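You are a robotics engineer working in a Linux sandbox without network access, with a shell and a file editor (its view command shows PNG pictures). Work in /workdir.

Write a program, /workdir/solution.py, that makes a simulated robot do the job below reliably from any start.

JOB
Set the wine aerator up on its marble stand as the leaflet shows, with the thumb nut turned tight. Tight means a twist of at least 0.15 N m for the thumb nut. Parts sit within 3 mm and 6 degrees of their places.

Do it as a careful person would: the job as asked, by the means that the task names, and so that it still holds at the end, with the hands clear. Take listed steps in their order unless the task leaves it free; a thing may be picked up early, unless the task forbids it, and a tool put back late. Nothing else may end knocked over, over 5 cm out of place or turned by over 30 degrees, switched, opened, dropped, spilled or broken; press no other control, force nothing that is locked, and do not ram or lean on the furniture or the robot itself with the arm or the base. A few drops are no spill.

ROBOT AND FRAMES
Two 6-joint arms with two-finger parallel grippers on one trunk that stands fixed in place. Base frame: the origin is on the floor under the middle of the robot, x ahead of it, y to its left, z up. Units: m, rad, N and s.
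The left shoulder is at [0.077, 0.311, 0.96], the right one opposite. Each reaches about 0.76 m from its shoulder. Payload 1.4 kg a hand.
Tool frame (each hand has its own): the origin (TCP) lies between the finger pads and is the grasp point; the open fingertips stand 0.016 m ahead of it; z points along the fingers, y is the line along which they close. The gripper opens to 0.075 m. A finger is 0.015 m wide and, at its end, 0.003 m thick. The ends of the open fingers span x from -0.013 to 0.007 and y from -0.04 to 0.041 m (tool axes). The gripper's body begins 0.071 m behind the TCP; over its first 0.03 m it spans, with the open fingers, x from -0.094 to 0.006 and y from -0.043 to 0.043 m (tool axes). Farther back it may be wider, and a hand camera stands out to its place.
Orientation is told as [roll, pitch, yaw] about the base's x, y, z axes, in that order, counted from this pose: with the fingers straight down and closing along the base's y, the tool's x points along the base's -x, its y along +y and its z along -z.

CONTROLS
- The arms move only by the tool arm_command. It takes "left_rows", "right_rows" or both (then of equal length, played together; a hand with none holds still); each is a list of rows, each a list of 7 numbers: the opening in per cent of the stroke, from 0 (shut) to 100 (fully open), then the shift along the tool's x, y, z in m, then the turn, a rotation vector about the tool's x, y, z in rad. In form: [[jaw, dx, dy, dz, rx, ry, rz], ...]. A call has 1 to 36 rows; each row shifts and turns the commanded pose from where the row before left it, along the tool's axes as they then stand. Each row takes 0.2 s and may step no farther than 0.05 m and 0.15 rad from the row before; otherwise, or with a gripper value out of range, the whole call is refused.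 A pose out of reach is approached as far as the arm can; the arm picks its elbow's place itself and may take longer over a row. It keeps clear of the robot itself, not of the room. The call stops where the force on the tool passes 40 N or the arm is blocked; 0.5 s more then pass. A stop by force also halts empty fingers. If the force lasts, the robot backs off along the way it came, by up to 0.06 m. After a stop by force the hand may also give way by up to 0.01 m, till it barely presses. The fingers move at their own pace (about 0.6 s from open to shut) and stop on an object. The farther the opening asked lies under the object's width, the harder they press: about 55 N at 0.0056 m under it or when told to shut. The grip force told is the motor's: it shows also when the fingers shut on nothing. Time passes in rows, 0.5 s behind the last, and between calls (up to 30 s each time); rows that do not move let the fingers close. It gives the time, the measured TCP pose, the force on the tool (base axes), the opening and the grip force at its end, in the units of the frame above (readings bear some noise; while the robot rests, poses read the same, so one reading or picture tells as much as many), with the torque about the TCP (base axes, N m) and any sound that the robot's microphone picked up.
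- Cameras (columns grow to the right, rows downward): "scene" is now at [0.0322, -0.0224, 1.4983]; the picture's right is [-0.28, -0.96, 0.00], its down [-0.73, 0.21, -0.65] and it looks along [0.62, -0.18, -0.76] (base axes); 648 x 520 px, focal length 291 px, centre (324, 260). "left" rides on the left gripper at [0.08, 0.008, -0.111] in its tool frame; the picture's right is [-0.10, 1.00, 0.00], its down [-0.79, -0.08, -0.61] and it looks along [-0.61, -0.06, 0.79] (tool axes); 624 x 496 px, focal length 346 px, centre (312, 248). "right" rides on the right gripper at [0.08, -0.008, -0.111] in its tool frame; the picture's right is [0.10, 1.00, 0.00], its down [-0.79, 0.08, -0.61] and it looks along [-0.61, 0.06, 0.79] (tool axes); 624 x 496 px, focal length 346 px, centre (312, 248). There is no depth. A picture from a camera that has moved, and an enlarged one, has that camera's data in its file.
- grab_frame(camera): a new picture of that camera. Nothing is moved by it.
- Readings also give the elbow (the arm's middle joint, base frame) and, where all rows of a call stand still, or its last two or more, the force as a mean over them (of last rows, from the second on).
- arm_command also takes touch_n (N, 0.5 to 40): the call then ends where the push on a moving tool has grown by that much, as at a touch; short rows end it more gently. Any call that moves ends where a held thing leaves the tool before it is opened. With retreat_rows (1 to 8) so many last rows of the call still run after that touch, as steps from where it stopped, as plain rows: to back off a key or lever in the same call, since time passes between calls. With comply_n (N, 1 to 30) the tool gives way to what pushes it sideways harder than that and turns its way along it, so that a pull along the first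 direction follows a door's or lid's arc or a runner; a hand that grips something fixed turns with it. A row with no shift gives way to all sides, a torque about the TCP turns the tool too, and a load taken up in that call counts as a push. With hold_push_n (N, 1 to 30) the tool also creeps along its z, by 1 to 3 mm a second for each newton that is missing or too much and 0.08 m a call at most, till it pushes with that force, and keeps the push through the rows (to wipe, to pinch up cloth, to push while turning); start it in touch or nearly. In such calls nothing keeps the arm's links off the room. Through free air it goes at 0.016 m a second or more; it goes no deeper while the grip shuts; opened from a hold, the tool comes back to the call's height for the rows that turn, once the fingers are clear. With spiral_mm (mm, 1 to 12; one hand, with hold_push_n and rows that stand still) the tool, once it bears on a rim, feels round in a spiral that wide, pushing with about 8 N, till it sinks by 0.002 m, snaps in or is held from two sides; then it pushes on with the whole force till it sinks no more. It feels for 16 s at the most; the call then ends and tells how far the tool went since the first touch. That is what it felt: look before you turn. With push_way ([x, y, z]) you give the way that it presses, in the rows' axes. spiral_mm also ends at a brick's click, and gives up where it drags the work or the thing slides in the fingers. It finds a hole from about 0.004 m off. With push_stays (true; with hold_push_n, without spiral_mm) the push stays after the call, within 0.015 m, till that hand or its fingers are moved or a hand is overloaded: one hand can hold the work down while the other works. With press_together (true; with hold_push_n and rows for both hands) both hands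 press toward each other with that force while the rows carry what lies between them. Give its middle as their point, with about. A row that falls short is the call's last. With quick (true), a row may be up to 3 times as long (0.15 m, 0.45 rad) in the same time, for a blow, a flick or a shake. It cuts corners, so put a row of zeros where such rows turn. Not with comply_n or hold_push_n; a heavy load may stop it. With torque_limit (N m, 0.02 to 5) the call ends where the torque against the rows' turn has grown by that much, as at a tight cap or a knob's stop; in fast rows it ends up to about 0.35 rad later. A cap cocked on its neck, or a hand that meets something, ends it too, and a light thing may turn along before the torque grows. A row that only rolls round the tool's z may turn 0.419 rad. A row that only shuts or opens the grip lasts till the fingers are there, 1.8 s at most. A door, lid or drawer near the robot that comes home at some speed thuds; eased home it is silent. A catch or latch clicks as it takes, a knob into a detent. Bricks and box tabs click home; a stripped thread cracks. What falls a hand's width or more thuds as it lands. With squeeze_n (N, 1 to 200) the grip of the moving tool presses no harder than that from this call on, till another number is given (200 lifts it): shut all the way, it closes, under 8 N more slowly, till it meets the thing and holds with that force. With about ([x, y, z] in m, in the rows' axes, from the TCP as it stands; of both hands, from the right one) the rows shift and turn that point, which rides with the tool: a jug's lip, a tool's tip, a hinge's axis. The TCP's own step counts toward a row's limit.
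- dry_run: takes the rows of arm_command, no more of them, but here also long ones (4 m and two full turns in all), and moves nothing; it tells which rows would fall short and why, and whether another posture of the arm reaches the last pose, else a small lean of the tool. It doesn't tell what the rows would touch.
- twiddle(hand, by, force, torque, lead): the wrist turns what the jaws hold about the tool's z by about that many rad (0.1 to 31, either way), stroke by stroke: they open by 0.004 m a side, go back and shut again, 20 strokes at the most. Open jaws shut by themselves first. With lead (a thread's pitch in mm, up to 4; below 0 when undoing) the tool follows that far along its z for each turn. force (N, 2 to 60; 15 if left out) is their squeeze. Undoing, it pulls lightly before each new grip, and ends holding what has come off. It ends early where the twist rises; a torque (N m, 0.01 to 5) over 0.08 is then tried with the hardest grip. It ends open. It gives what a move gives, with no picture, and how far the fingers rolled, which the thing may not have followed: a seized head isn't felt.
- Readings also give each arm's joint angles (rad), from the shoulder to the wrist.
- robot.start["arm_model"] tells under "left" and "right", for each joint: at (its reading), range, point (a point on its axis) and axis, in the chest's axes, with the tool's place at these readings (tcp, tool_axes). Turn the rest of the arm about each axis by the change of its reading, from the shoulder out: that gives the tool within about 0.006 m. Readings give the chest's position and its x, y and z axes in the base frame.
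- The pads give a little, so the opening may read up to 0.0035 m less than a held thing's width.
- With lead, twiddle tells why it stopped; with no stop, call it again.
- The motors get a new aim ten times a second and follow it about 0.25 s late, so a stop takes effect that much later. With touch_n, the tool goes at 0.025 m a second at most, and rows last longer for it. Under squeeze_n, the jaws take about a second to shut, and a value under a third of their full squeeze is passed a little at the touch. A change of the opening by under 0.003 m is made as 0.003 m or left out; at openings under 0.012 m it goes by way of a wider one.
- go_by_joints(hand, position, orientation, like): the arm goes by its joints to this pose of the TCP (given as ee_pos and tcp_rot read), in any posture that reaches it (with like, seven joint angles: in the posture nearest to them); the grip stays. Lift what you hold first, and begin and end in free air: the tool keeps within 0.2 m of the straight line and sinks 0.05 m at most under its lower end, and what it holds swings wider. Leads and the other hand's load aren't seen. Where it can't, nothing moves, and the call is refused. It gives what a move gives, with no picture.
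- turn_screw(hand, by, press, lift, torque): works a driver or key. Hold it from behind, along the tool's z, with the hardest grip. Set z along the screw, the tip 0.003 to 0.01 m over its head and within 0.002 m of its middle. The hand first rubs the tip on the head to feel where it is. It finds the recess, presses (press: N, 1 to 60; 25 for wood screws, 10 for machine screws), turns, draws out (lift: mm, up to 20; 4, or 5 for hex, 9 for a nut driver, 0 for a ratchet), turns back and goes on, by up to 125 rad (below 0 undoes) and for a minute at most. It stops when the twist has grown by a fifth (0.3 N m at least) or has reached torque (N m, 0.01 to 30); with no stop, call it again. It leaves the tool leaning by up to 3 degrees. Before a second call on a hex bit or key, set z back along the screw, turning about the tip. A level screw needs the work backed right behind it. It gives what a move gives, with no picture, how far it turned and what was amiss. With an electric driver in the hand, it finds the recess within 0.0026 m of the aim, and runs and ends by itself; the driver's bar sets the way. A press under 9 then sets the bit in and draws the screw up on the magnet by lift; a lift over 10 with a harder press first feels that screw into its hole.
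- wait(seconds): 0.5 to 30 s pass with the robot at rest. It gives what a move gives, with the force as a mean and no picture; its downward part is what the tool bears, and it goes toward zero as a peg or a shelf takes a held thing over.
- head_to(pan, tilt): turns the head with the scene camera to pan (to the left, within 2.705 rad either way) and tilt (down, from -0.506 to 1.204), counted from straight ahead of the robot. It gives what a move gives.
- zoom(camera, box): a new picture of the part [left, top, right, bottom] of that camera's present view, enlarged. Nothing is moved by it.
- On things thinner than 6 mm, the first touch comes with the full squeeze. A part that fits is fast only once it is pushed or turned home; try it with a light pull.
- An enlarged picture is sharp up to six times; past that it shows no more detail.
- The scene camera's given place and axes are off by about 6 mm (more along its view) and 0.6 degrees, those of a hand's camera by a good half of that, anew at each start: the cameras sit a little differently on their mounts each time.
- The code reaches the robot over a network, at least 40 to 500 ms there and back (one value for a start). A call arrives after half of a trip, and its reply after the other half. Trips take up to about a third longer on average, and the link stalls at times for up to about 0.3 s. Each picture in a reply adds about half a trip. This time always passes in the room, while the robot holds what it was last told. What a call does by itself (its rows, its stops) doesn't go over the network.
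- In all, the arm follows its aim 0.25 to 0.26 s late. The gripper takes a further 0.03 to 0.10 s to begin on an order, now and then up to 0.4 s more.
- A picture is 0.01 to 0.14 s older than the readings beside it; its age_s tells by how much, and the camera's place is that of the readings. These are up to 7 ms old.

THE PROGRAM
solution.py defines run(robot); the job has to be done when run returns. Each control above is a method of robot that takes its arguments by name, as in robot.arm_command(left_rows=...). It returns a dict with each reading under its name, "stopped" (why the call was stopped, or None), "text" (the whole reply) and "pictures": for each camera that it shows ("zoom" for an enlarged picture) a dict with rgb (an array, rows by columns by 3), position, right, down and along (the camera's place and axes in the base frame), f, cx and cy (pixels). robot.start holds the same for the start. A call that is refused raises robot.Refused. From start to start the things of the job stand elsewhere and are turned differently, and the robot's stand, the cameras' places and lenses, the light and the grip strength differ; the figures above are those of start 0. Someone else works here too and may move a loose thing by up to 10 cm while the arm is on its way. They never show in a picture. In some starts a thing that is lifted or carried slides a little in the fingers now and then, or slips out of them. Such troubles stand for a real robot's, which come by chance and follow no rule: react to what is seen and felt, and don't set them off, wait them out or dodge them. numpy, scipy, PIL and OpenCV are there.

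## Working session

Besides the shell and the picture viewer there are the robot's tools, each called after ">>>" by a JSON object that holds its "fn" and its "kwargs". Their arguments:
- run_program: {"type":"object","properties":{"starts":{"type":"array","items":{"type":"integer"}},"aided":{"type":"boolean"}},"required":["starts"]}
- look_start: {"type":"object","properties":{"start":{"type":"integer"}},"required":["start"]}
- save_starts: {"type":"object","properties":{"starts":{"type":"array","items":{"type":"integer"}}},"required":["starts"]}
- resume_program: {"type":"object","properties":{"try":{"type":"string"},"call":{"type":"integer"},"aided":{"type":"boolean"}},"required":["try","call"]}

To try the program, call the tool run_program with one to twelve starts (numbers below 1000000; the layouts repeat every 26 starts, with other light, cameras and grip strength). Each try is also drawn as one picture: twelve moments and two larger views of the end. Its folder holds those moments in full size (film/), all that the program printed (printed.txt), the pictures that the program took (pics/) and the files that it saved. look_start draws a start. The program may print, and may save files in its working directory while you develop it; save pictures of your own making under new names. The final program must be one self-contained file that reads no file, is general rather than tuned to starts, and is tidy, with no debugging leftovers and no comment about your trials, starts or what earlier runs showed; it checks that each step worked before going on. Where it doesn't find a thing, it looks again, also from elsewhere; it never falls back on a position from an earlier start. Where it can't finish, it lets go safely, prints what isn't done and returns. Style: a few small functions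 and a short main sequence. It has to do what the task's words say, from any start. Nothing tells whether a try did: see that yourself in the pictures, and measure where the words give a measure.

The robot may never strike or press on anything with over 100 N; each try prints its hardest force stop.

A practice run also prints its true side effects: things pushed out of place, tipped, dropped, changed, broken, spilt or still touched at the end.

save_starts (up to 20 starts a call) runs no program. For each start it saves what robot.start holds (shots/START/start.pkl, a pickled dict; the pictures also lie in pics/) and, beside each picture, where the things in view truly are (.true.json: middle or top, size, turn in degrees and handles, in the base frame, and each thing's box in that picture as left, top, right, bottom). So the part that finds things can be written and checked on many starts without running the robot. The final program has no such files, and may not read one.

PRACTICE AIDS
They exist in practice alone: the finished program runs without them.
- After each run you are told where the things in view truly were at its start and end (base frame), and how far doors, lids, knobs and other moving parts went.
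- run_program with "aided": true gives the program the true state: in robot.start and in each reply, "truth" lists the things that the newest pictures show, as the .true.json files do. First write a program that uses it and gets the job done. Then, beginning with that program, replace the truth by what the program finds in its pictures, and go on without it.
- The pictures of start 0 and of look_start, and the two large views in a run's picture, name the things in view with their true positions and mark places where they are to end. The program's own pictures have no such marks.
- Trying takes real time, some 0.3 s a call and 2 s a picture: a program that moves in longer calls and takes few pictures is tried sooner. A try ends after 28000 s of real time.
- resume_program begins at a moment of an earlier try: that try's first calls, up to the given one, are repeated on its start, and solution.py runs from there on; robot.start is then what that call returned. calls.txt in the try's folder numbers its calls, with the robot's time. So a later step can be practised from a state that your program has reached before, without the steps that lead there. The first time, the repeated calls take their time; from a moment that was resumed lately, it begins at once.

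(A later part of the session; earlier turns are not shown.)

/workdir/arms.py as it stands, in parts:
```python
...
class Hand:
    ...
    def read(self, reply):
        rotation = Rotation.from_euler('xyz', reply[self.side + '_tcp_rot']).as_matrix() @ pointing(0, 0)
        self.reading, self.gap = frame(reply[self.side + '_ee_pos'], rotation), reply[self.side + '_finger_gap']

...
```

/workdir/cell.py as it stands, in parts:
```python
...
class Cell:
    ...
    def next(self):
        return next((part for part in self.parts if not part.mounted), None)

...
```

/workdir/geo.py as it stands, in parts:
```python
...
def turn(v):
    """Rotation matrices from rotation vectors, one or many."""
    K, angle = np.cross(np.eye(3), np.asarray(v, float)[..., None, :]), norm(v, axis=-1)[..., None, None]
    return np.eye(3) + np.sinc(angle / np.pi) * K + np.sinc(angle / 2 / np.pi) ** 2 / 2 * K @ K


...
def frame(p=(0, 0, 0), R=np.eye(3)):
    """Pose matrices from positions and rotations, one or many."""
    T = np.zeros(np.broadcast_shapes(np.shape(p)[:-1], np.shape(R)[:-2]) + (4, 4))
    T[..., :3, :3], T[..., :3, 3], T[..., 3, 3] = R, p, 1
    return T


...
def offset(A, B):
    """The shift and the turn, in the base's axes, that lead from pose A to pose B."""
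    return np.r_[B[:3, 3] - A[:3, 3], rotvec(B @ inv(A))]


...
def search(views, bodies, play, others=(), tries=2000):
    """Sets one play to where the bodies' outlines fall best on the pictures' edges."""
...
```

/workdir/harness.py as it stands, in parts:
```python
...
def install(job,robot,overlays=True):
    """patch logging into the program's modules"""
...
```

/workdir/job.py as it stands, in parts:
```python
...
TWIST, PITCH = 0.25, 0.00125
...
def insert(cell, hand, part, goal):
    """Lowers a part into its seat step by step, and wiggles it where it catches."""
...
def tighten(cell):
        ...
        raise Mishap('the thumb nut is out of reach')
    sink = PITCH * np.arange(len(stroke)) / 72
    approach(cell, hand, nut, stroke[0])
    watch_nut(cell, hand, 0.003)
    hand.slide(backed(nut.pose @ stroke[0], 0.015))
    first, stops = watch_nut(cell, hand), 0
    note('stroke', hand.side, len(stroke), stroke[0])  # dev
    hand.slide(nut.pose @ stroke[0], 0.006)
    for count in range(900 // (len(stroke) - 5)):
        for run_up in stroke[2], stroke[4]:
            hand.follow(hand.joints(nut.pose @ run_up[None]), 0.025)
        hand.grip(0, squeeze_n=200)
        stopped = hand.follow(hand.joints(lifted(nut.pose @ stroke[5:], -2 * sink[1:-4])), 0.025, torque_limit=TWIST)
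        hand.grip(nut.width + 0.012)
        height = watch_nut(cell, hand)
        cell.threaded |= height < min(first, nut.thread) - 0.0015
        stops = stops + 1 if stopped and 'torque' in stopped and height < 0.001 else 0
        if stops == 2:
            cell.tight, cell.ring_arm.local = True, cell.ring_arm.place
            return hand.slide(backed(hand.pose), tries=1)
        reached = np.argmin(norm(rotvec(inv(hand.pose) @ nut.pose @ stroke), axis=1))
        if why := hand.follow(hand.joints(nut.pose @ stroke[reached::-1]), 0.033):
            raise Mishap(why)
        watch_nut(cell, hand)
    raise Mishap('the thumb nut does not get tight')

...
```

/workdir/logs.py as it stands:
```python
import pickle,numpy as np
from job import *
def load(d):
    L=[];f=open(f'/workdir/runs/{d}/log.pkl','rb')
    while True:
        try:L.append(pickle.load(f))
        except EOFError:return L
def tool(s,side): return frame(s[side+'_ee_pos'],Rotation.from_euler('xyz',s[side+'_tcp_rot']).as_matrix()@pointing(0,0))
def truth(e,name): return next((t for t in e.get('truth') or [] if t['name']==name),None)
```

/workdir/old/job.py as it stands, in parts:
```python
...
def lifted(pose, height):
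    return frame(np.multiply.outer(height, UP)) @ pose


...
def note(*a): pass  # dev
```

```bash
cd /workdir && cat > nut2.py <<'EOF'
"""dev: the nut's true turn, call by call, round the placing and the stops"""
import sys,glob,os
from logs import *
for d in sorted(sum([glob.glob(f'runs/{r}_start*') for r in sys.argv[1:]],[])):
    L=load(os.path.basename(d)); T={}; Y={}
    for e in L:
        for t in e.get('truth') or []: T[t['name']]=t
        if 'thumb nut' in T and 'marble aerator stand' in T: Y[e['n']]=(T['thumb nut']['yaw'],T['marble aerator stand']['yaw'],T['ring arm']['yaw'],T['thumb nut']['centre'][2])
    strokes=[e['n'] for e in L if 'torque_limit' in e['args']]
    if len(strokes)<10: continue
    rel=lambda n:(Y[n][0]-Y[n][1])
    turned=np.cumsum([-((rel(n)-rel(n-1)+180)%360-180) for n in range(strokes[0]-3,L[-1]['n']+1)]); at=lambda n:int(turned[n-strokes[0]+3])
    stops=[e['n'] for e in L if e.get('stopped') and 'torque' in e['stopped']]
    print(d[5:],'z0',Y[strokes[0]-3][3],'|',' '.join(f"pre{at(n-2)} grip{at(n-1)} stop{at(n)} open{at(n+1)} (stand {Y[n-2][1]}>{Y[n][1]}, arm {Y[n][2]-Y[n][1]})" for n in stops[-2:]),'end',int(turned[-1]))
EOF
python nut2.py 018 019 020 022
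```

```text
018_start10 z0 0.995 | pre2080 grip2080 stop2204 open2204 (stand -87.0>-87.0, arm 0.0) pre2204 grip2204 stop2207 open2207 (stand -87.0>-87.0, arm 0.0) end 2207
018_start12 z0 0.995 | pre2162 grip2162 stop2170 open2170 (stand -87.0>-87.0, arm -1.0) pre2170 grip2170 stop2170 open2170 (stand -87.0>-87.0, arm -1.0) end 2170
018_start2 z0 0.995 | pre2120 grip2120 stop2168 open2168 (stand -47.0>-47.0, arm 0.0) pre2168 grip2168 stop2169 open2169 (stand -47.0>-47.0, arm 0.0) end 2169
018_start26 z0 0.995 | pre2149 grip2149 stop2183 open2183 (stand -90.0>-90.0, arm 0.0) pre2183 grip2183 stop2188 open2188 (stand -90.0>-90.0, arm 0.0) end 2188
018_start27 z0 0.995 | pre2073 grip2073 stop2187 open2187 (stand -89.0>-89.0, arm -1.0) pre2187 grip2187 stop2189 open2189 (stand -89.0>-89.0, arm -1.0) end 2189
018_start3 z0 0.995 | pre2157 grip2157 stop2168 open2168 (stand -77.0>-77.0, arm -1.0) pre2168 grip2168 stop2168 open2168 (stand -77.0>-77.0, arm -1.0) end 2168
018_start5 z0 0.995 | pre2149 grip2149 stop2168 open2168 (stand -87.0>-87.0, arm 0.0) pre2168 grip2168 stop2170 open2170 (stand -87.0>-87.0, arm 0.0) end 2170
018_start6 z0 0.995 | pre2077 grip2077 stop2166 open2166 (stand -46.0>-46.0, arm 0.0) pre2166 grip2166 stop2166 open2166 (stand -46.0>-46.0, arm 0.0) end 2166
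018_start7 z0 0.995 | pre2080 grip2080 stop2168 open2168 (stand -86.0>-86.0, arm 0.0) pre2168 grip2168 stop2168 open2168 (stand -86.0>-86.0, arm 0.0) end 2168
018_start8 z0 0.995 | pre2117 grip2117 stop2169 open2169 (stand -45.0>-45.0, arm 0.0) pre2169 grip2169 stop2173 open2173 (stand -45.0>-45.0, arm 0.0) end 2173
018_start9 z0 0.995 | pre2115 grip2115 stop2166 open2166 (stand -91.0>-91.0, arm 0.0) pre2166 grip2166 stop2164 open2164 (stand -91.0>-91.0, arm 0.0) end 2164
019_start3 z0 0.995 | pre2081 grip2081 stop2171 open2171 (stand -88.0>-88.0, arm 0.0) pre2171 grip2171 stop2168 open2168 (stand -88.0>-88.0, arm 0.0) end 2168
020_start11 z0 0.995 | pre2080 grip2080 stop2170 open2170 (stand -44.0>-44.0, arm 0.0) pre2170 grip2170 stop2169 open2169 (stand -44.0>-44.0, arm -1.0) end 2169
020_start28 z0 0.995 | pre2094 grip2094 stop2172 open2172 (stand -46.0>-46.0, arm -1.0) pre2172 grip2172 stop2171 open2171 (stand -46.0>-46.0, arm -1.0) end 2170
020_start29 z0 0.995 | pre2164 grip2164 stop2173 open2173 (stand -91.0>-91.0, arm 0.0) pre2173 grip2173 stop2173 open2173 (stand -91.0>-91.0, arm 0.0) end 2173
020_start30 z0 0.995 | pre2167 grip2167 stop2173 open2173 (stand -45.0>-45.0, arm 0.0) pre2173 grip2173 stop2173 open2173 (stand -45.0>-45.0, arm 0.0) end 2173
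020_start31 z0 0.995 | pre2085 grip2085 stop2172 open2172 (stand -91.0>-91.0, arm -1.0) pre2172 grip2172 stop2176 open2176 (stand -91.0>-91.0, arm -1.0) end 2176
020_start32 z0 0.995 | pre2084 grip2084 stop2172 open2172 (stand -45.0>-45.0, arm -1.0) pre2172 grip2172 stop2172 open2172 (stand -45.0>-45.0, arm -1.0) end 2172
020_start33 z0 0.995 | pre2140 grip2140 stop2171 open2171 (stand -86.0>-86.0, arm 0.0) pre2171 grip2171 stop2173 open2173 (stand -86.0>-86.0, arm 0.0) end 2173
020_start34 z0 0.995 | pre2088 grip2088 stop2171 open2171 (stand -46.0>-46.0, arm 0.0) pre2171 grip2171 stop2178 open2178 (stand -46.0>-46.0, arm 0.0) end 2178
020_start35 z0 0.995 | pre2089 grip2089 stop2173 open2173 (stand -91.0>-91.0, arm 0.0) pre2173 grip2173 stop2171 open2171 (stand -91.0>-91.0, arm 0.0) end 2171
020_start36 z0 0.995 | pre2079 grip2079 stop2169 open2169 (stand -90.0>-90.0, arm -1.0) pre2169 grip2169 stop2171 open2171 (stand -90.0>-90.0, arm -1.0) end 2171
020_start38 z0 0.995 | pre2092 grip2092 stop2182 open2182 (stand -91.0>-91.0, arm 0.0) pre2182 grip2182 stop2182 open2182 (stand -91.0>-91.0, arm 0.0) end 2182
022_start11 z0 0.995 | pre2079 grip2079 stop2170 open2170 (stand -45.0>-45.0, arm -1.0) pre2170 grip2170 stop2166 open2166 (stand -45.0>-45.0, arm -1.0) end 2166
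022_start29 z0 0.995 | pre2160 grip2161 stop2172 open2172 (stand -91.0>-91.0, arm 0.0) pre2172 grip2172 stop2171 open2171 (stand -91.0>-91.0, arm 0.0) end 2171
022_start31 z0 0.995 | pre2088 grip2088 stop2169 open2169 (stand -91.0>-91.0, arm 0.0) pre2169 grip2169 stop2174 open2174 (stand -91.0>-91.0, arm 0.0) end 2174
022_start37 z0 0.995 | pre2088 grip2089 stop2171 open2171 (stand -45.0>-45.0, arm -1.0) pre2171 grip2171 stop2171 open2171 (stand -45.0>-45.0, arm -1.0) end 2171
022_start38 z0 0.995 | pre2099 grip2099 stop2170 open2170 (stand -91.0>-91.0, arm 0.0) pre2170 grip2170 stop2169 open2169 (stand -91.0>-91.0, arm 0.0) end 2169
022_start52 z0 0.995 | pre2080 grip2080 stop2170 open2170 (stand -90.0>-91.0, arm 0.0) pre2170 grip2170 stop2169 open2169 (stand -91.0>-91.0, arm 0.0) end 2169
022_start54 z0 0.995 | pre2088 grip2089 stop2171 open2171 (stand -45.0>-45.0, arm 0.0) pre2171 grip2171 stop2171 open2171 (stand -45.0>-45.0, arm 0.0) end 2171
022_start63 z0 0.995 | pre2082 grip2083 stop2171 open2171 (stand -45.0>-45.0, arm -1.0) pre2171 grip2171 stop2173 open2173 (stand -45.0>-45.0, arm -1.0) end 2173
```

```bash
cd /workdir && ls -d runs/01[2-5]*; cat runs/015*/solution.py | head -70; cat runs/015*/trace.txt | grep -v "fit \|seat" | tail -50 | cut -c1-150
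```

```text
runs/012_start0
runs/013_start0
runs/014_start0
runs/015_start0
import sys; sys.path.insert(0,'/workdir')
import job, harness, traceback
from job import *
from harness import Rec, install, save, restore, truth_error, note
def run(robot):
    robot=Rec(robot); install(job,robot)
    try:
        cell,hand=restore('/workdir/runs/009_start0/ck_nutover.pkl'); hand.note(robot.start); hand.load=None; hand.jaw=0
        def tr(tag):
            robot.grab_frame(camera='left'); T=robot.truth; t=T['thumb nut']; s=T['marble aerator stand']
            note('TRUTH',tag,t['centre'],t['yaw'],'stand',s['centre'],s['yaw'],s['tilt'],'tool',np.degrees(heading(hand.pose,2)))
        def swing(a,step=0.02,**k):
            c=carry(hand.pose,PAD)
            return hand.follow(hand.joints(np.array([about(c,-UP*t)@hand.pose for t in np.linspace(0,np.radians(a),12)[1:]])),step,**k)
        tr('0')
        swing(70,torque_limit=0.2); tr('70')
        hand.grip(0.04)
        swing(-70,0.03); hand.grip(0,squeeze_n=200); tr('regrip'); note(robot.last['left_gripper_force'])
        swing(24,0.01); tr('24')
        for k in range(20):
            swing(4,0.01); note(robot.last['text'][-200:] if 'crack' in robot.last['text'] or 'ound' in robot.last['text'] else ''); tr(f'{k}')
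        hand.grip(0.04); tr('open')
    except Exception: note(traceback.format_exc()); print(traceback.format_exc()[-300:])
[136 484s]       move left 2 d [-0.3  0.6 -0.1]mm [ 3.2 -0.1  2.4]deg F [ 3.3 -4.1  2.1] T [0.08 0.05 0.35] gap 0.0266 
[136 484s] 
[137 484s] TRUTH 4 [0.512, 0.048, 0.988] 170 stand [0.515, -0.002, 0.88] -86 0 tool -11.68
[138 486s]       move left 2 d [-0.3  0.7 -0.1]mm [ 3.2 -0.1  2.4]deg F [ 2.8 -2.7  1.4] T [-0.08  0.08  0.23] gap 0.0264 
[138 486s] 
[139 486s] TRUTH 5 [0.512, 0.048, 0.988] 170 stand [0.515, -0.002, 0.88] -86 0 tool -15.97
[140 488s]       move left 2 d [-0.2  0.7 -0. ]mm [ 3.2 -0.1  2.4]deg F [-3.7  1.5 -4.8] T [-0.05 -0.1   0.45] gap 0.0264 
[140 488s] 
[141 488s] TRUTH 6 [0.512, 0.048, 0.988] 170 stand [0.515, -0.002, 0.88] -86 0 tool -19.65
[142 490s]       move left 2 d [-0.2  0.7 -0. ]mm [ 3.2 -0.1  2.4]deg F [ 3.1 -3.3  2.9] T [0.01 0.15 0.52] gap 0.0264 
[142 490s] 
[143 490s] TRUTH 7 [0.512, 0.048, 0.988] 168 stand [0.515, -0.002, 0.88] -86 0 tool -23.25
[144 492s]       move left 2 d [-0.1  0.7  0. ]mm [ 3.2 -0.1  2.4]deg F [ 4.6 -5.5 -1.4] T [ 0.   -0.09  0.69] gap 0.0264 
[144 492s] 
[145 492s] TRUTH 8 [0.512, 0.048, 0.988] 165 stand [0.515, -0.002, 0.88] -86 0 tool -27.11
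[146 493s]       move left 2 d [-0.1  0.7  0.1]mm [ 3.2 -0.1  2.4]deg F [-3.1 -0.3 -3.4] T [-0.04 -0.06  0.59] gap 0.0264 
[146 493s] 
[147 493s] TRUTH 9 [0.512, 0.048, 0.988] 163 stand [0.515, -0.002, 0.88] -86 0 tool -31.01
[148 495s]       move left 2 d [-0.   0.7  0.1]mm [ 3.2 -0.1  2.4]deg F [ 1.2 -2.9 -0.3] T [-0.01  0.12  0.63] gap 0.0264 
[148 495s] 
[149 495s] TRUTH 10 [0.512, 0.048, 0.988] 162 stand [0.515, -0.002, 0.88] -86 0 tool -34.86
[150 497s]       move left 2 d [0.  0.7 0.1]mm [ 3.2 -0.   2.4]deg F [-4.5  1.7 -3.4] T [-0.06  0.07  0.54] gap 0.0266 
[150 497s] 
[151 497s] TRUTH 11 [0.512, 0.048, 0.988] 161 stand [0.515, -0.002, 0.88] -86 0 tool -39.27
[152 499s]       move left 2 d [0.1 0.6 0.1]mm [ 3.2 -0.1  2.4]deg F [-6.7  1.5 -3.8] T [-0.09 -0.02  0.42] gap 0.0264 
[152 499s] 
[153 499s] TRUTH 12 [0.512, 0.048, 0.988] 161 stand [0.515, -0.002, 0.88] -86 0 tool -43.16
[154 500s]       move left 2 d [0.2 0.6 0.2]mm [ 3.2 -0.1  2.5]deg F [-4.9  1.4 -5.2] T [-0.03  0.    0.29] gap 0.0264 
[154 500s] 
[155 500s] TRUTH 13 [0.512, 0.048, 0.988] 161 stand [0.515, -0.002, 0.88] -86 0 tool -47.45
[156 502s]       move left 2 d [0.2 0.6 0.2]mm [ 3.2 -0.1  2.4]deg F [-5.2  1.9 -3.5] T [-0.08 -0.04  0.32] gap 0.0264 
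[156 502s] 
[157 502s] TRUTH 14 [0.512, 0.048, 0.988] 161 stand [0.515, -0.001, 0.88] -86 0 tool -51.21
[158 504s]       move left 2 d [0.3 0.6 0.2]mm [ 3.2 -0.1  2.4]deg F [-6.6  0.8 -3.4] T [-0.02 -0.01  0.4 ] gap 0.0264 
[158 504s] 
[159 504s] TRUTH 15 [0.512, 0.048, 0.988] 160 stand [0.515, -0.001, 0.88] -86 0 tool -54.99
[160 506s]       move left 2 d [0.3 0.6 0.2]mm [ 3.2 -0.1  2.4]deg F [-6.5  0.7 -3.2] T [-0.03  0.03  0.49] gap 0.0264 
[160 506s] 
[161 506s] TRUTH 16 [0.512, 0.048, 0.988] 160 stand [0.515, -0.001, 0.88] -86 0 tool -59.06
[162 508s]       move left 2 d [0.3 0.6 0.3]mm [ 3.2 -0.   2.4]deg F [-5.4  1.4 -2.9] T [ 0.03 -0.06  0.58] gap 0.0264 
[162 508s] 
[163 508s] TRUTH 17 [0.512, 0.048, 0.988] 159 stand [0.515, -0.001, 0.88] -86 0 tool -63.13
[164 509s]       move left 2 d [0.4 0.6 0.3]mm [ 3.2 -0.   2.4]deg F [-7.4  1.9 -3.4] T [0.01 0.06 0.44] gap 0.0264 
[164 509s] 
[165 509s] TRUTH 18 [0.512, 0.048, 0.988] 159 stand [0.515, -0.001, 0.88] -86 0 tool -67.33
[166 511s]       move left 2 d [0.4 0.6 0.3]mm [ 3.1 -0.   2.5]deg F [ 4.9 -0.4  4.6] T [0.   0.28 0.27] gap 0.0262 
[166 511s] 
[167 511s] TRUTH 19 [0.512, 0.048, 0.988] 159 stand [0.515, -0.002, 0.88] -86 0 tool -71.62
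[168 513s]       move left 1 d [0. 0. 0.]mm [0. 0. 0.]deg F [-0.6  0.7 -0.6] T [0.02 0.03 0.09] gap 0.0401 
[169 513s] TRUTH open [0.512, 0.048, 0.988] 159 stand [0.515, -0.002, 0.88] -86 0 tool -72.72
```

```bash
cd /workdir && for r in 015 014; do python - $r <<'EOF'
import re,sys
L=open(f'/workdir/runs/{sys.argv[1]}_start0/trace.txt').read().splitlines(); T=''
for l in L:
    m=re.search(r'T \[(.*?)\] gap \S+ (.{0,20})',l)
    if m: T=m.group(1).split()[2]+(' STOP' if m.group(2) else '')
    m=re.search(r'TRUTH (\S+) \[.*?, .*?, (.*?)\] (\S+) stand \[.*?\] (\S+) \S+ tool (\S+)',l)
    if m: print(f"{m.group(1)}: nut {m.group(3)} st {m.group(4)} tool {m.group(5)} T {T}",end=' | ')
print('\n')
EOF
done; python - <<'EOF'
import sys; sys.path.insert(0,'/workdir')
from logs import *
np.set_printoptions(precision=2,suppress=True,linewidth=200)
for d in ('022_start11','022_start31','022_start63','020_start35','020_start34'):
    L=load(d)
    for e in L:
        if e.get('stopped') and 'torque' in e['stopped']:
            s='left' if 'left_rows' in e['args'] else 'right'; a=L[e['n']-1]; T=T0=tool(a['state'],s); H=[]
            for r in e['args'][s+'_rows'][:int(e['stopped'].split()[3])]: T=T@frame(r[1:4],turn(r[4:]))
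            print(d,e['n'],e['stopped'][:18],'cmd',np.degrees(offset(T0,T)[5]).round(1),'got',np.degrees(offset(T0,tool(e['state'],s))[3:]),offset(T0,tool(e['state'],s))[:3]*1000,'dt',round(e['time_s']-a['state']['time_s'],1),'F',e[s+'_force'],'T',e[s+'_torque'],'after open',np.degrees(offset(T0,tool(L[e['n']+1]['state'],s))[5]).round(1))
EOF
```

```text
0: nut -80 st -86 tool 30.36 T  | 70: nut -148 st -86 tool -38.49 T 0.1 | regrip: nut -148 st -86 tool 30.1 T 0. | 24: nut -171 st -86 tool 7.709 T 0.13 | 0: nut -176 st -86 tool 3.423 T 0.11 | 1: nut -179 st -86 tool -0.3474 T 0.11 | 2: nut 177 st -86 tool -4.144 T 0.19 | 3: nut 173 st -86 tool -8.25 T 0.28 | 4: nut 170 st -86 tool -11.68 T 0.35 | 5: nut 170 st -86 tool -15.97 T 0.23 | 6: nut 170 st -86 tool -19.65 T 0.45 | 7: nut 168 st -86 tool -23.25 T 0.52 | 8: nut 165 st -86 tool -27.11 T 0.69 | 9: nut 163 st -86 tool -31.01 T 0.59 | 10: nut 162 st -86 tool -34.86 T 0.63 | 11: nut 161 st -86 tool -39.27 T 0.54 | 12: nut 161 st -86 tool -43.16 T 0.42 | 13: nut 161 st -86 tool -47.45 T 0.29 | 14: nut 161 st -86 tool -51.21 T 0.32 | 15: nut 160 st -86 tool -54.99 T 0.4 | 16: nut 160 st -86 tool -59.06 T 0.49 | 17: nut 159 st -86 tool -63.13 T 0.58 | 18: nut 159 st -86 tool -67.33 T 0.44 | 19: nut 159 st -86 tool -71.62 T 0.27 | open: nut 159 st -86 tool -72.72 T 0.09 | 

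0: nut -80 st -86 tool 30.36 T  | 70: nut -148 st -86 tool -38.5 T 0.03 | open: nut -148 st -86 tool -39.28 T 0.04 | regrip: nut -148 st -86 tool 30.18 T 0.01 | 0: nut -153 st -86 tool 25.34 T 0.07 | 1: nut -160 st -86 tool 19.13 T 0.12 | 2: nut -166 st -86 tool 13.25 T 0.1 | 3: nut -172 st -86 tool 6.988 T 0.1 | 4: nut -177 st -86 tool 1.42 T 0.11 | 5: nut 178 st -86 tool -4.324 T 0.27 | 6: nut 178 st -86 tool -10.55 T 0.16 | 7: nut 177 st -86 tool -16.06 T 0.28 | 8: nut 174 st -86 tool -21.71 T 0.39 | 9: nut 172 st -86 tool -27.97 T 0.28 | 10: nut 172 st -86 tool -33.96 T 0.28 | 11: nut 172 st -86 tool -39.77 T 0.22 | 12: nut 171 st -86 tool -45.7 T 0.25 | 13: nut 171 st -86 tool -51.66 T 0.41 | 14: nut 171 st -86 tool -57.77 T 0.19 | 15: nut 171 st -86 tool -63.3 T 0.26 | 16: nut 171 st -86 tool -69.27 T 0.24 | 17: nut 171 st -86 tool -75.46 T 0.17 | open: nut 171 st -86 tool -76.1 T 0.09 | 

022_start11 306 stopped in row 18  cmd -99.1 got [ -0.01   2.28 -92.78] [ 4.7  5.9 -4.3] dt 4.3 F [6.2, -1.1, 3.5] T [-0.05, 0.15, -0.13] after open -92.9
022_start11 314 stopped in row 3 ( cmd -16.5 got [-0.41 -0.1  -2.59] [-0.2 -1.  -0.7] dt 1.0 F [-2.7, 5.8, 0.2] T [-0.12, -0.09, -0.32] after open -2.5
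022_start31 292 stopped in row 16  cmd -88.5 got [ -2.56  -0.29 -83.43] [0.5 6.9 0.2] dt 4.3 F [8.5, -1.5, 2.4] T [0.07, 0.09, -0.15] after open -83.4
022_start31 300 stopped in row 3 ( cmd -16.6 got [-0.54  0.17 -2.98] [-0.4  0.2 -0.8] dt 1.2 F [-4.4, 5.1, 0.5] T [-0.15, -0.03, -0.12] after open -3.0
022_start63 302 stopped in row 19  cmd -104.9 got [   0.23    4.03 -100.49] [ 6.9  6.9 -4.3] dt 5.2 F [7.1, -0.4, 2.7] T [0.05, 0.05, -0.14] after open -100.5
022_start63 310 stopped in row 3 ( cmd -16.6 got [ -0.85   0.36 -10.68] [-1.7  0.5 -0.5] dt 1.5 F [-3.0, 4.1, 0.7] T [-0.09, -0.07, -0.14] after open -10.8
020_start35 293 stopped in row 16  cmd -88.9 got [  2.78  -0.93 -82.66] [ 2.8  7.3 -1.4] dt 3.9 F [7.9, -0.3, 4.9] T [0.08, 0.13, -0.22] after open -82.7
020_start35 301 stopped in row 3 ( cmd -16.6 got [-0.6   0.14 -2.71] [-2.1 -1.4 -0.3] dt 1.0 F [-5.7, 5.4, 0.2] T [-0.19, -0.1, -0.2] after open -2.3
020_start34 276 stopped in row 16  cmd -88.6 got [  0.9    1.97 -84.39] [-2.5  8.1 -1.4] dt 4.3 F [2.7, 5.4, 3.1] T [-0.14, 0.08, -0.15] after open -84.3
020_start34 284 stopped in row 3 ( cmd -16.6 got [ 0.29 -0.4  -6.27] [-0.3 -0.2 -0.1] dt 1.4 F [-6.7, -1.9, -0.6] T [0.05, -0.09, -0.14] after open -6.3
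```

```bash
cd /workdir && cat > solution.py <<'EOF'
import sys; sys.path.insert(0,'/workdir')
import job, harness, traceback, inspect
class Done(BaseException): pass
src=inspect.getsource(job.tighten)
src=src.replace("0.025, torque_limit=TWIST)","0.007 if stops else 0.025, torque_limit=[.25,.2,.25,.3,.35,.4,.5][stops])").replace("if stops == 2:","if stops == 7:\n            raise Done").replace("stops + 1 if stopped and 'torque' in stopped and height < 0.001 else 0","stops + 1 if stops or stopped and 'torque' in stopped and height < 0.001 else 0")
src=src.replace("lifted(nut.pose @ stroke[5:], -2 * sink[1:-4])","lifted(nut.pose @ stroke[5:], -2 * sink[1:-4])[:9 if stops else 99]").replace("len(stroke) - 5))","len(stroke) - 5)+7)")
job.Done=Done; exec(src,vars(job))
def run(robot):
    robot=harness.Rec(robot); harness.install(job,robot,False)
    try: job.run(robot)
    except Done: pass
    except Exception: harness.note(traceback.format_exc()); print(traceback.format_exc()[-300:])
EOF
python -c "import solution"; cat > nut3.py <<'EOF'
"""dev: the nut's true total turn after each of the last strokes"""
import sys,glob,os
from logs import *
for d in sorted(sum([glob.glob(f'runs/{r}_start*') for r in sys.argv[1:]],[])):
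    L=load(os.path.basename(d)); T={}; Y={}
    for e in L:
        for t in e.get('truth') or []: T[t['name']]=t
        if 'thumb nut' in T and 'marble aerator stand' in T: Y[e['n']]=(T['thumb nut']['yaw'],T['marble aerator stand']['yaw'])
    strokes=[e['n'] for e in L if 'torque_limit' in e['args']]
    if len(strokes)<10: continue
    rel=lambda n:(Y[n][0]-Y[n][1])
    turned=np.cumsum([-((rel(n)-rel(n-1)+180)%360-180) for n in range(strokes[0]-3,L[-1]['n']+1)]); at=lambda n:int(turned[n-strokes[0]+3])-2160
    first=next(n for n in strokes if L[n]['stopped']); out=[]
    for n in strokes:
        if n>=first:
            e=L[n]; s='left' if 'left_rows' in e['args'] else 'right'
            out.append(f"{e['args']['torque_limit']}:{'r'+e['stopped'].split()[3] if e['stopped'] else 'nostop'} {at(n+1)}° T{e[s+'_torque'][2]:.2f}")
    print(d[5:],' | '.join(out),'| end',int(turned[-1])-2160,'stand',Y[strokes[0]][1],Y[first-1][1],Y[L[-1]['n']][1],*{l for e in L for l in (e.get('text') or '').splitlines() if 'heard' in l or 'leant' in l})
EOF
```

```text
(no output)
```

>>> {"fn": "run_program", "kwargs": {"starts": [55,57,59,61], "aided": true}}

```text
start 55: the program ran to its end; ended at 635 s after 390 calls; force stops 0; side effects: none; picture: runs/024_start55/film.png
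truly, at the start (base frame, m): marble aerator stand middle [0.505, -0.073, 0.88], turned -90.0 degrees; drip cup middle [0.409, 0.016, 0.778], turned -96.0 degrees; ring arm middle [0.491, 0.11, 0.779], turned 96.0 degrees; wine aerator middle [0.498, -0.226, 0.819], turned 175.0 degrees; sediment sieve middle [0.387, -0.108, 0.781], turned -95.0 degrees; thumb nut middle [0.415, 0.137, 0.778], turned -90.0 degrees; black work board middle [0.465, -0.068, 0.796], turned -90.0 degrees; aerator leaflet middle [0.678, -0.01, 0.893], turned -90.0 degrees
truly, at the end (base frame, m): marble aerator stand middle [0.507, -0.071, 0.88], turned -91.0 degrees; drip cup middle [0.507, -0.096, 0.798], turned -49.0 degrees; ring arm middle [0.507, -0.066, 0.969], turned -91.0 degrees; wine aerator middle [0.499, -0.225, 0.819], turned 175.0 degrees; sediment sieve middle [0.388, -0.107, 0.781], turned -95.0 degrees; thumb nut middle [0.508, -0.021, 0.988], turned -144.0 degrees; aerator leaflet middle [0.678, -0.01, 0.893], turned -90.0 degrees; black work board middle [0.466, -0.067, 0.796], turned -90.0 degrees; screw cap middle [0.812, -0.026, 0.975], turned 90.0 degrees; screw cap middle [0.803, -0.026, 1.127], turned 90.0 degrees; foil capsule middle [0.834, -0.103, 1.051], turned 90.0 degrees; middle table drawer middle [0.563, 0.0, 0.639], slid to 0.0 (shut 0.0, open 0.33); screw cap middle [0.812, -0.179, 1.126], turned 90.0 degrees; dip dish middle [0.67, -0.36, 0.78], turned -90.0 degrees; record brush middle [0.69, 0.3, 0.771], turned -98.0 degrees; booklet middle [0.916, 0.078, 0.855], turned 0.0 degrees
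truly, parts that move: middle table drawer slides from 0 (shut) to 330 (open) mm: 0 at the start, 0 to 0 on the way, 0 at the end
A step failed: stopped in row 3 (right hand): the held thing left the tool; the commanded pose is now the measured one

start 57: the program ran to its end; ended at 572 s after 403 calls; force stops 0; side effects: none; picture: runs/024_start57/film.png
truly, at the start (base frame, m): marble aerator stand middle [0.508, -0.005, 0.88], turned -90.0 degrees; drip cup middle [0.399, 0.074, 0.778], turned -112.0 degrees; ring arm middle [0.518, 0.17, 0.779], turned -90.0 degrees; wine aerator middle [0.395, -0.049, 0.819], turned 67.0 degrees; sediment sieve middle [0.53, -0.181, 0.781], turned -4.0 degrees; thumb nut middle [0.558, 0.261, 0.771], turned -92.0 degrees; black work board middle [0.468, 0.0, 0.796], turned -90.0 degrees; aerator leaflet middle [0.678, -0.01, 0.893], turned -90.0 degrees
truly, at the end (base frame, m): marble aerator stand middle [0.51, -0.006, 0.88], turned -91.0 degrees; drip cup middle [0.509, -0.03, 0.798], turned -37.0 degrees; ring arm middle [0.51, 0.0, 0.969], turned -91.0 degrees; wine aerator middle [0.396, -0.049, 0.819], turned 67.0 degrees; sediment sieve middle [0.531, -0.182, 0.781], turned -4.0 degrees; thumb nut middle [0.511, 0.044, 0.988], turned -156.0 degrees; aerator leaflet middle [0.678, -0.01, 0.893], turned -90.0 degrees; black work board middle [0.469, 0.0, 0.796], turned -90.0 degrees; screw cap middle [0.812, -0.027, 0.975], turned 90.0 degrees; screw cap middle [0.803, -0.027, 1.127], turned 90.0 degrees; foil capsule middle [0.834, -0.103, 1.051], turned 90.0 degrees; middle table drawer middle [0.563, 0.0, 0.639], slid to 0.0 (shut 0.0, open 0.33); foil capsule middle [0.819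, -0.18, 0.978], turned 90.0 degrees; record brush middle [0.69, 0.3, 0.771], turned -98.0 degrees; screw cap middle [0.812, -0.18, 1.126], turned 90.0 degrees; booklet middle [0.916, 0.078, 0.855], turned 0.0 degrees
truly, parts that move: middle table drawer slides from 0 (shut) to 330 (open) mm: 0 at the start, 0 to 0 on the way, 0 at the end; left table drawer slides from 0 (shut) to 330 (open) mm: 0 at the start, 0 to 0 on the way, 0 at the end
A step failed: the thumb nut is not where it was

start 59: the program ran to its end; ended at 659 s after 395 calls; force stops 0; side effects: none; picture: runs/024_start59/film.png
truly, at the start (base frame, m): marble aerator stand middle [0.557, 0.018, 0.88], turned -86.0 degrees; drip cup middle [0.427, 0.004, 0.778], turned -147.0 degrees; ring arm middle [0.568, 0.22, 0.779], turned -90.0 degrees; wine aerator middle [0.422, -0.107, 0.819], turned -115.0 degrees; sediment sieve middle [0.492, -0.207, 0.779], turned 128.0 degrees; thumb nut middle [0.468, 0.255, 0.778], turned -90.0 degrees
truly, at the end (base frame, m): marble aerator stand middle [0.544, 0.017, 0.88], turned -97.0 degrees; drip cup middle [0.541, -0.008, 0.798], turned -111.0 degrees; ring arm middle [0.544, 0.022, 0.969], turned -98.0 degrees; wine aerator middle [0.422, -0.107, 0.819], turned -115.0 degrees; sediment sieve middle [0.492, -0.208, 0.778], turned 127.0 degrees; thumb nut middle [0.55, 0.066, 0.988], turned -130.0 degrees; aerator leaflet middle [0.728, 0.04, 0.893], turned -90.0 degrees; black work board middle [0.518, 0.05, 0.796], turned -90.0 degrees; screw cap middle [0.862, 0.023, 0.975], turned 90.0 degrees; screw cap middle [0.853, 0.023, 1.127], turned 90.0 degrees; foil capsule middle [0.884, -0.053, 1.051],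 turned 90.0 degrees; middle table drawer middle [0.613, 0.05, 0.639], slid to 0.0 (shut 0.0, open 0.33); foil capsule middle [0.869, -0.13, 0.978], turned 90.0 degrees; screw cap middle [0.862, -0.13, 1.126], turned 90.0 degrees; record brush middle [0.74, 0.35, 0.771], turned -98.0 degrees; booklet middle [0.966, 0.128, 0.855], turned 0.0 degrees
truly, parts that move: middle table drawer slides from 0 (shut) to 330 (open) mm: 0 at the start, 0 to 0 on the way, 0 at the end

start 61: the program ran to its end; ended at 699 s after 397 calls; force stops 0; side effects: none; picture: runs/024_start61/film.png
truly, at the start (base frame, m): marble aerator stand middle [0.504, 0.036, 0.88], turned -90.0 degrees; drip cup middle [0.384, 0.077, 0.778], turned -94.0 degrees; ring arm middle [0.515, 0.211, 0.779], turned -90.0 degrees; wine aerator middle [0.502, -0.118, 0.819], turned 110.0 degrees; sediment sieve middle [0.459, -0.219, 0.778], turned 9.0 degrees; thumb nut middle [0.454, 0.214, 0.778], turned 162.0 degrees; black work board middle [0.464, 0.041, 0.796], turned -90.0 degrees; aerator leaflet middle [0.678, -0.01, 0.893], turned -90.0 degrees
truly, at the end (base frame, m): marble aerator stand middle [0.505, 0.035, 0.88], turned -91.0 degrees; drip cup middle [0.505, 0.011, 0.798], turned -64.0 degrees; ring arm middle [0.505, 0.041, 0.969], turned -91.0 degrees; wine aerator middle [0.502, -0.118, 0.819], turned 110.0 degrees; sediment sieve middle [0.459, -0.22, 0.778], turned 9.0 degrees; thumb nut middle [0.506, 0.085, 0.988], turned -7.0 degrees; black work board middle [0.464, 0.041, 0.796], turned -90.0 degrees; aerator leaflet middle [0.678, -0.01, 0.893], turned -90.0 degrees; screw cap middle [0.812, -0.027, 0.975], turned 90.0 degrees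; screw cap middle [0.803, -0.027, 1.127], turned 90.0 degrees; record brush middle [0.69, 0.3, 0.771], turned -98.0 degrees; middle table drawer middle [0.563, 0.0, 0.639], slid to 0.0 (shut 0.0, open 0.33); foil capsule middle [0.834, -0.103, 1.051], turned 90.0 degrees; foil capsule middle [0.819, -0.18, 0.978], turned 90.0 degrees; bottle stopper middle [0.885, 0.265, 1.009], turned -102.0 degrees; screw cap middle [0.812, -0.18, 1.126], turned 90.0 degrees
truly, parts that move: middle table drawer slides from 0 (shut) to 330 (open) mm: 0 at the start, 0 to 0 on the way, 0 at the end; left table drawer slides from 0 (shut) to 330 (open) mm: 0 at the start, 0 to 0 on the way, 0 at the end
A step failed: stopped in row 3 (right hand): the held thing left the tool; the commanded pose is now the measured one
A step failed: stopped in row 3 (left hand): the held thing left the tool; the commanded pose is now the measured one
```

```bash
cd /workdir && python nut3.py 024; grep -h "left_gripper_force" -r /dev/null; python - <<'EOF'
import sys; sys.path.insert(0,'/workdir')
from logs import *
import glob,os
for d in sorted(glob.glob('runs/02[024]_start*')):
    L=load(os.path.basename(d)); S=[e for e in L if 'torque_limit' in e['args']]
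    if S: print(d[5:],S[2]['left_gripper_force' if 'left_rows' in S[2]['args'] else 'right_gripper_force'],end='; ')
EOF
```

```text
024_start55 0.25:r16 8° T-0.31 | 0.2:r3 10° T-0.07 | 0.25:r3 11° T-0.10 | 0.3:r3 12° T0.00 | 0.35:r3 13° T-0.10 | 0.4:r3 14° T-0.08 | 0.5:r19 19° T0.00 | end 19 stand -90.0 -91.0 -91.0
024_start57 0.25:r14 20° T-0.12 | 0.2:r2 21° T-0.11 | 0.25:r4 24° T-0.03 | 0.3:r3 25° T-0.08 | 0.35:r3 26° T-0.15 | 0.4:r4 28° T-0.11 | 0.5:r5 29° T-0.01 | end 29 stand -90.0 -91.0 -91.0 heard: thud
024_start59 0.25:r7 9° T-0.11 | 0.2:r3 10° T-0.08 | 0.25:r3 11° T-0.03 | 0.3:r3 12° T-0.10 | 0.35:r3 12° T-0.08 | 0.4:r14 15° T-0.06 | 0.5:nostop 19° T0.38 | end 19 stand -86.0 -86.0 -97.0
024_start61 0.25:r17 111° T-0.07 | 0.2:r3 112° T-0.11 | 0.25:r3 112° T-0.11 | 0.3:r3 113° T-0.09 | 0.35:r4 114° T0.04 | 0.4:r5 115° T-0.03 | 0.5:nostop 120° T0.43 | end 120 stand -90.0 -91.0 -91.0
020_start11 51.0; 020_start28 52.0; 020_start29 53.2; 020_start30 51.0; 020_start31 55.0; 020_start32 56.8; 020_start33 53.8; 020_start34 59.8; 020_start35 56.2; 020_start36 60.0; 020_start38 56.2; 022_start11 50.6; 022_start29 53.3; 022_start31 55.1; 022_start37 50.7; 022_start38 55.9; 022_start52 55.5; 022_start54 52.4; 022_start63 51.0; 024_start55 52.8; 024_start57 55.3; 024_start59 54.2; 024_start61 56.1; 
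```

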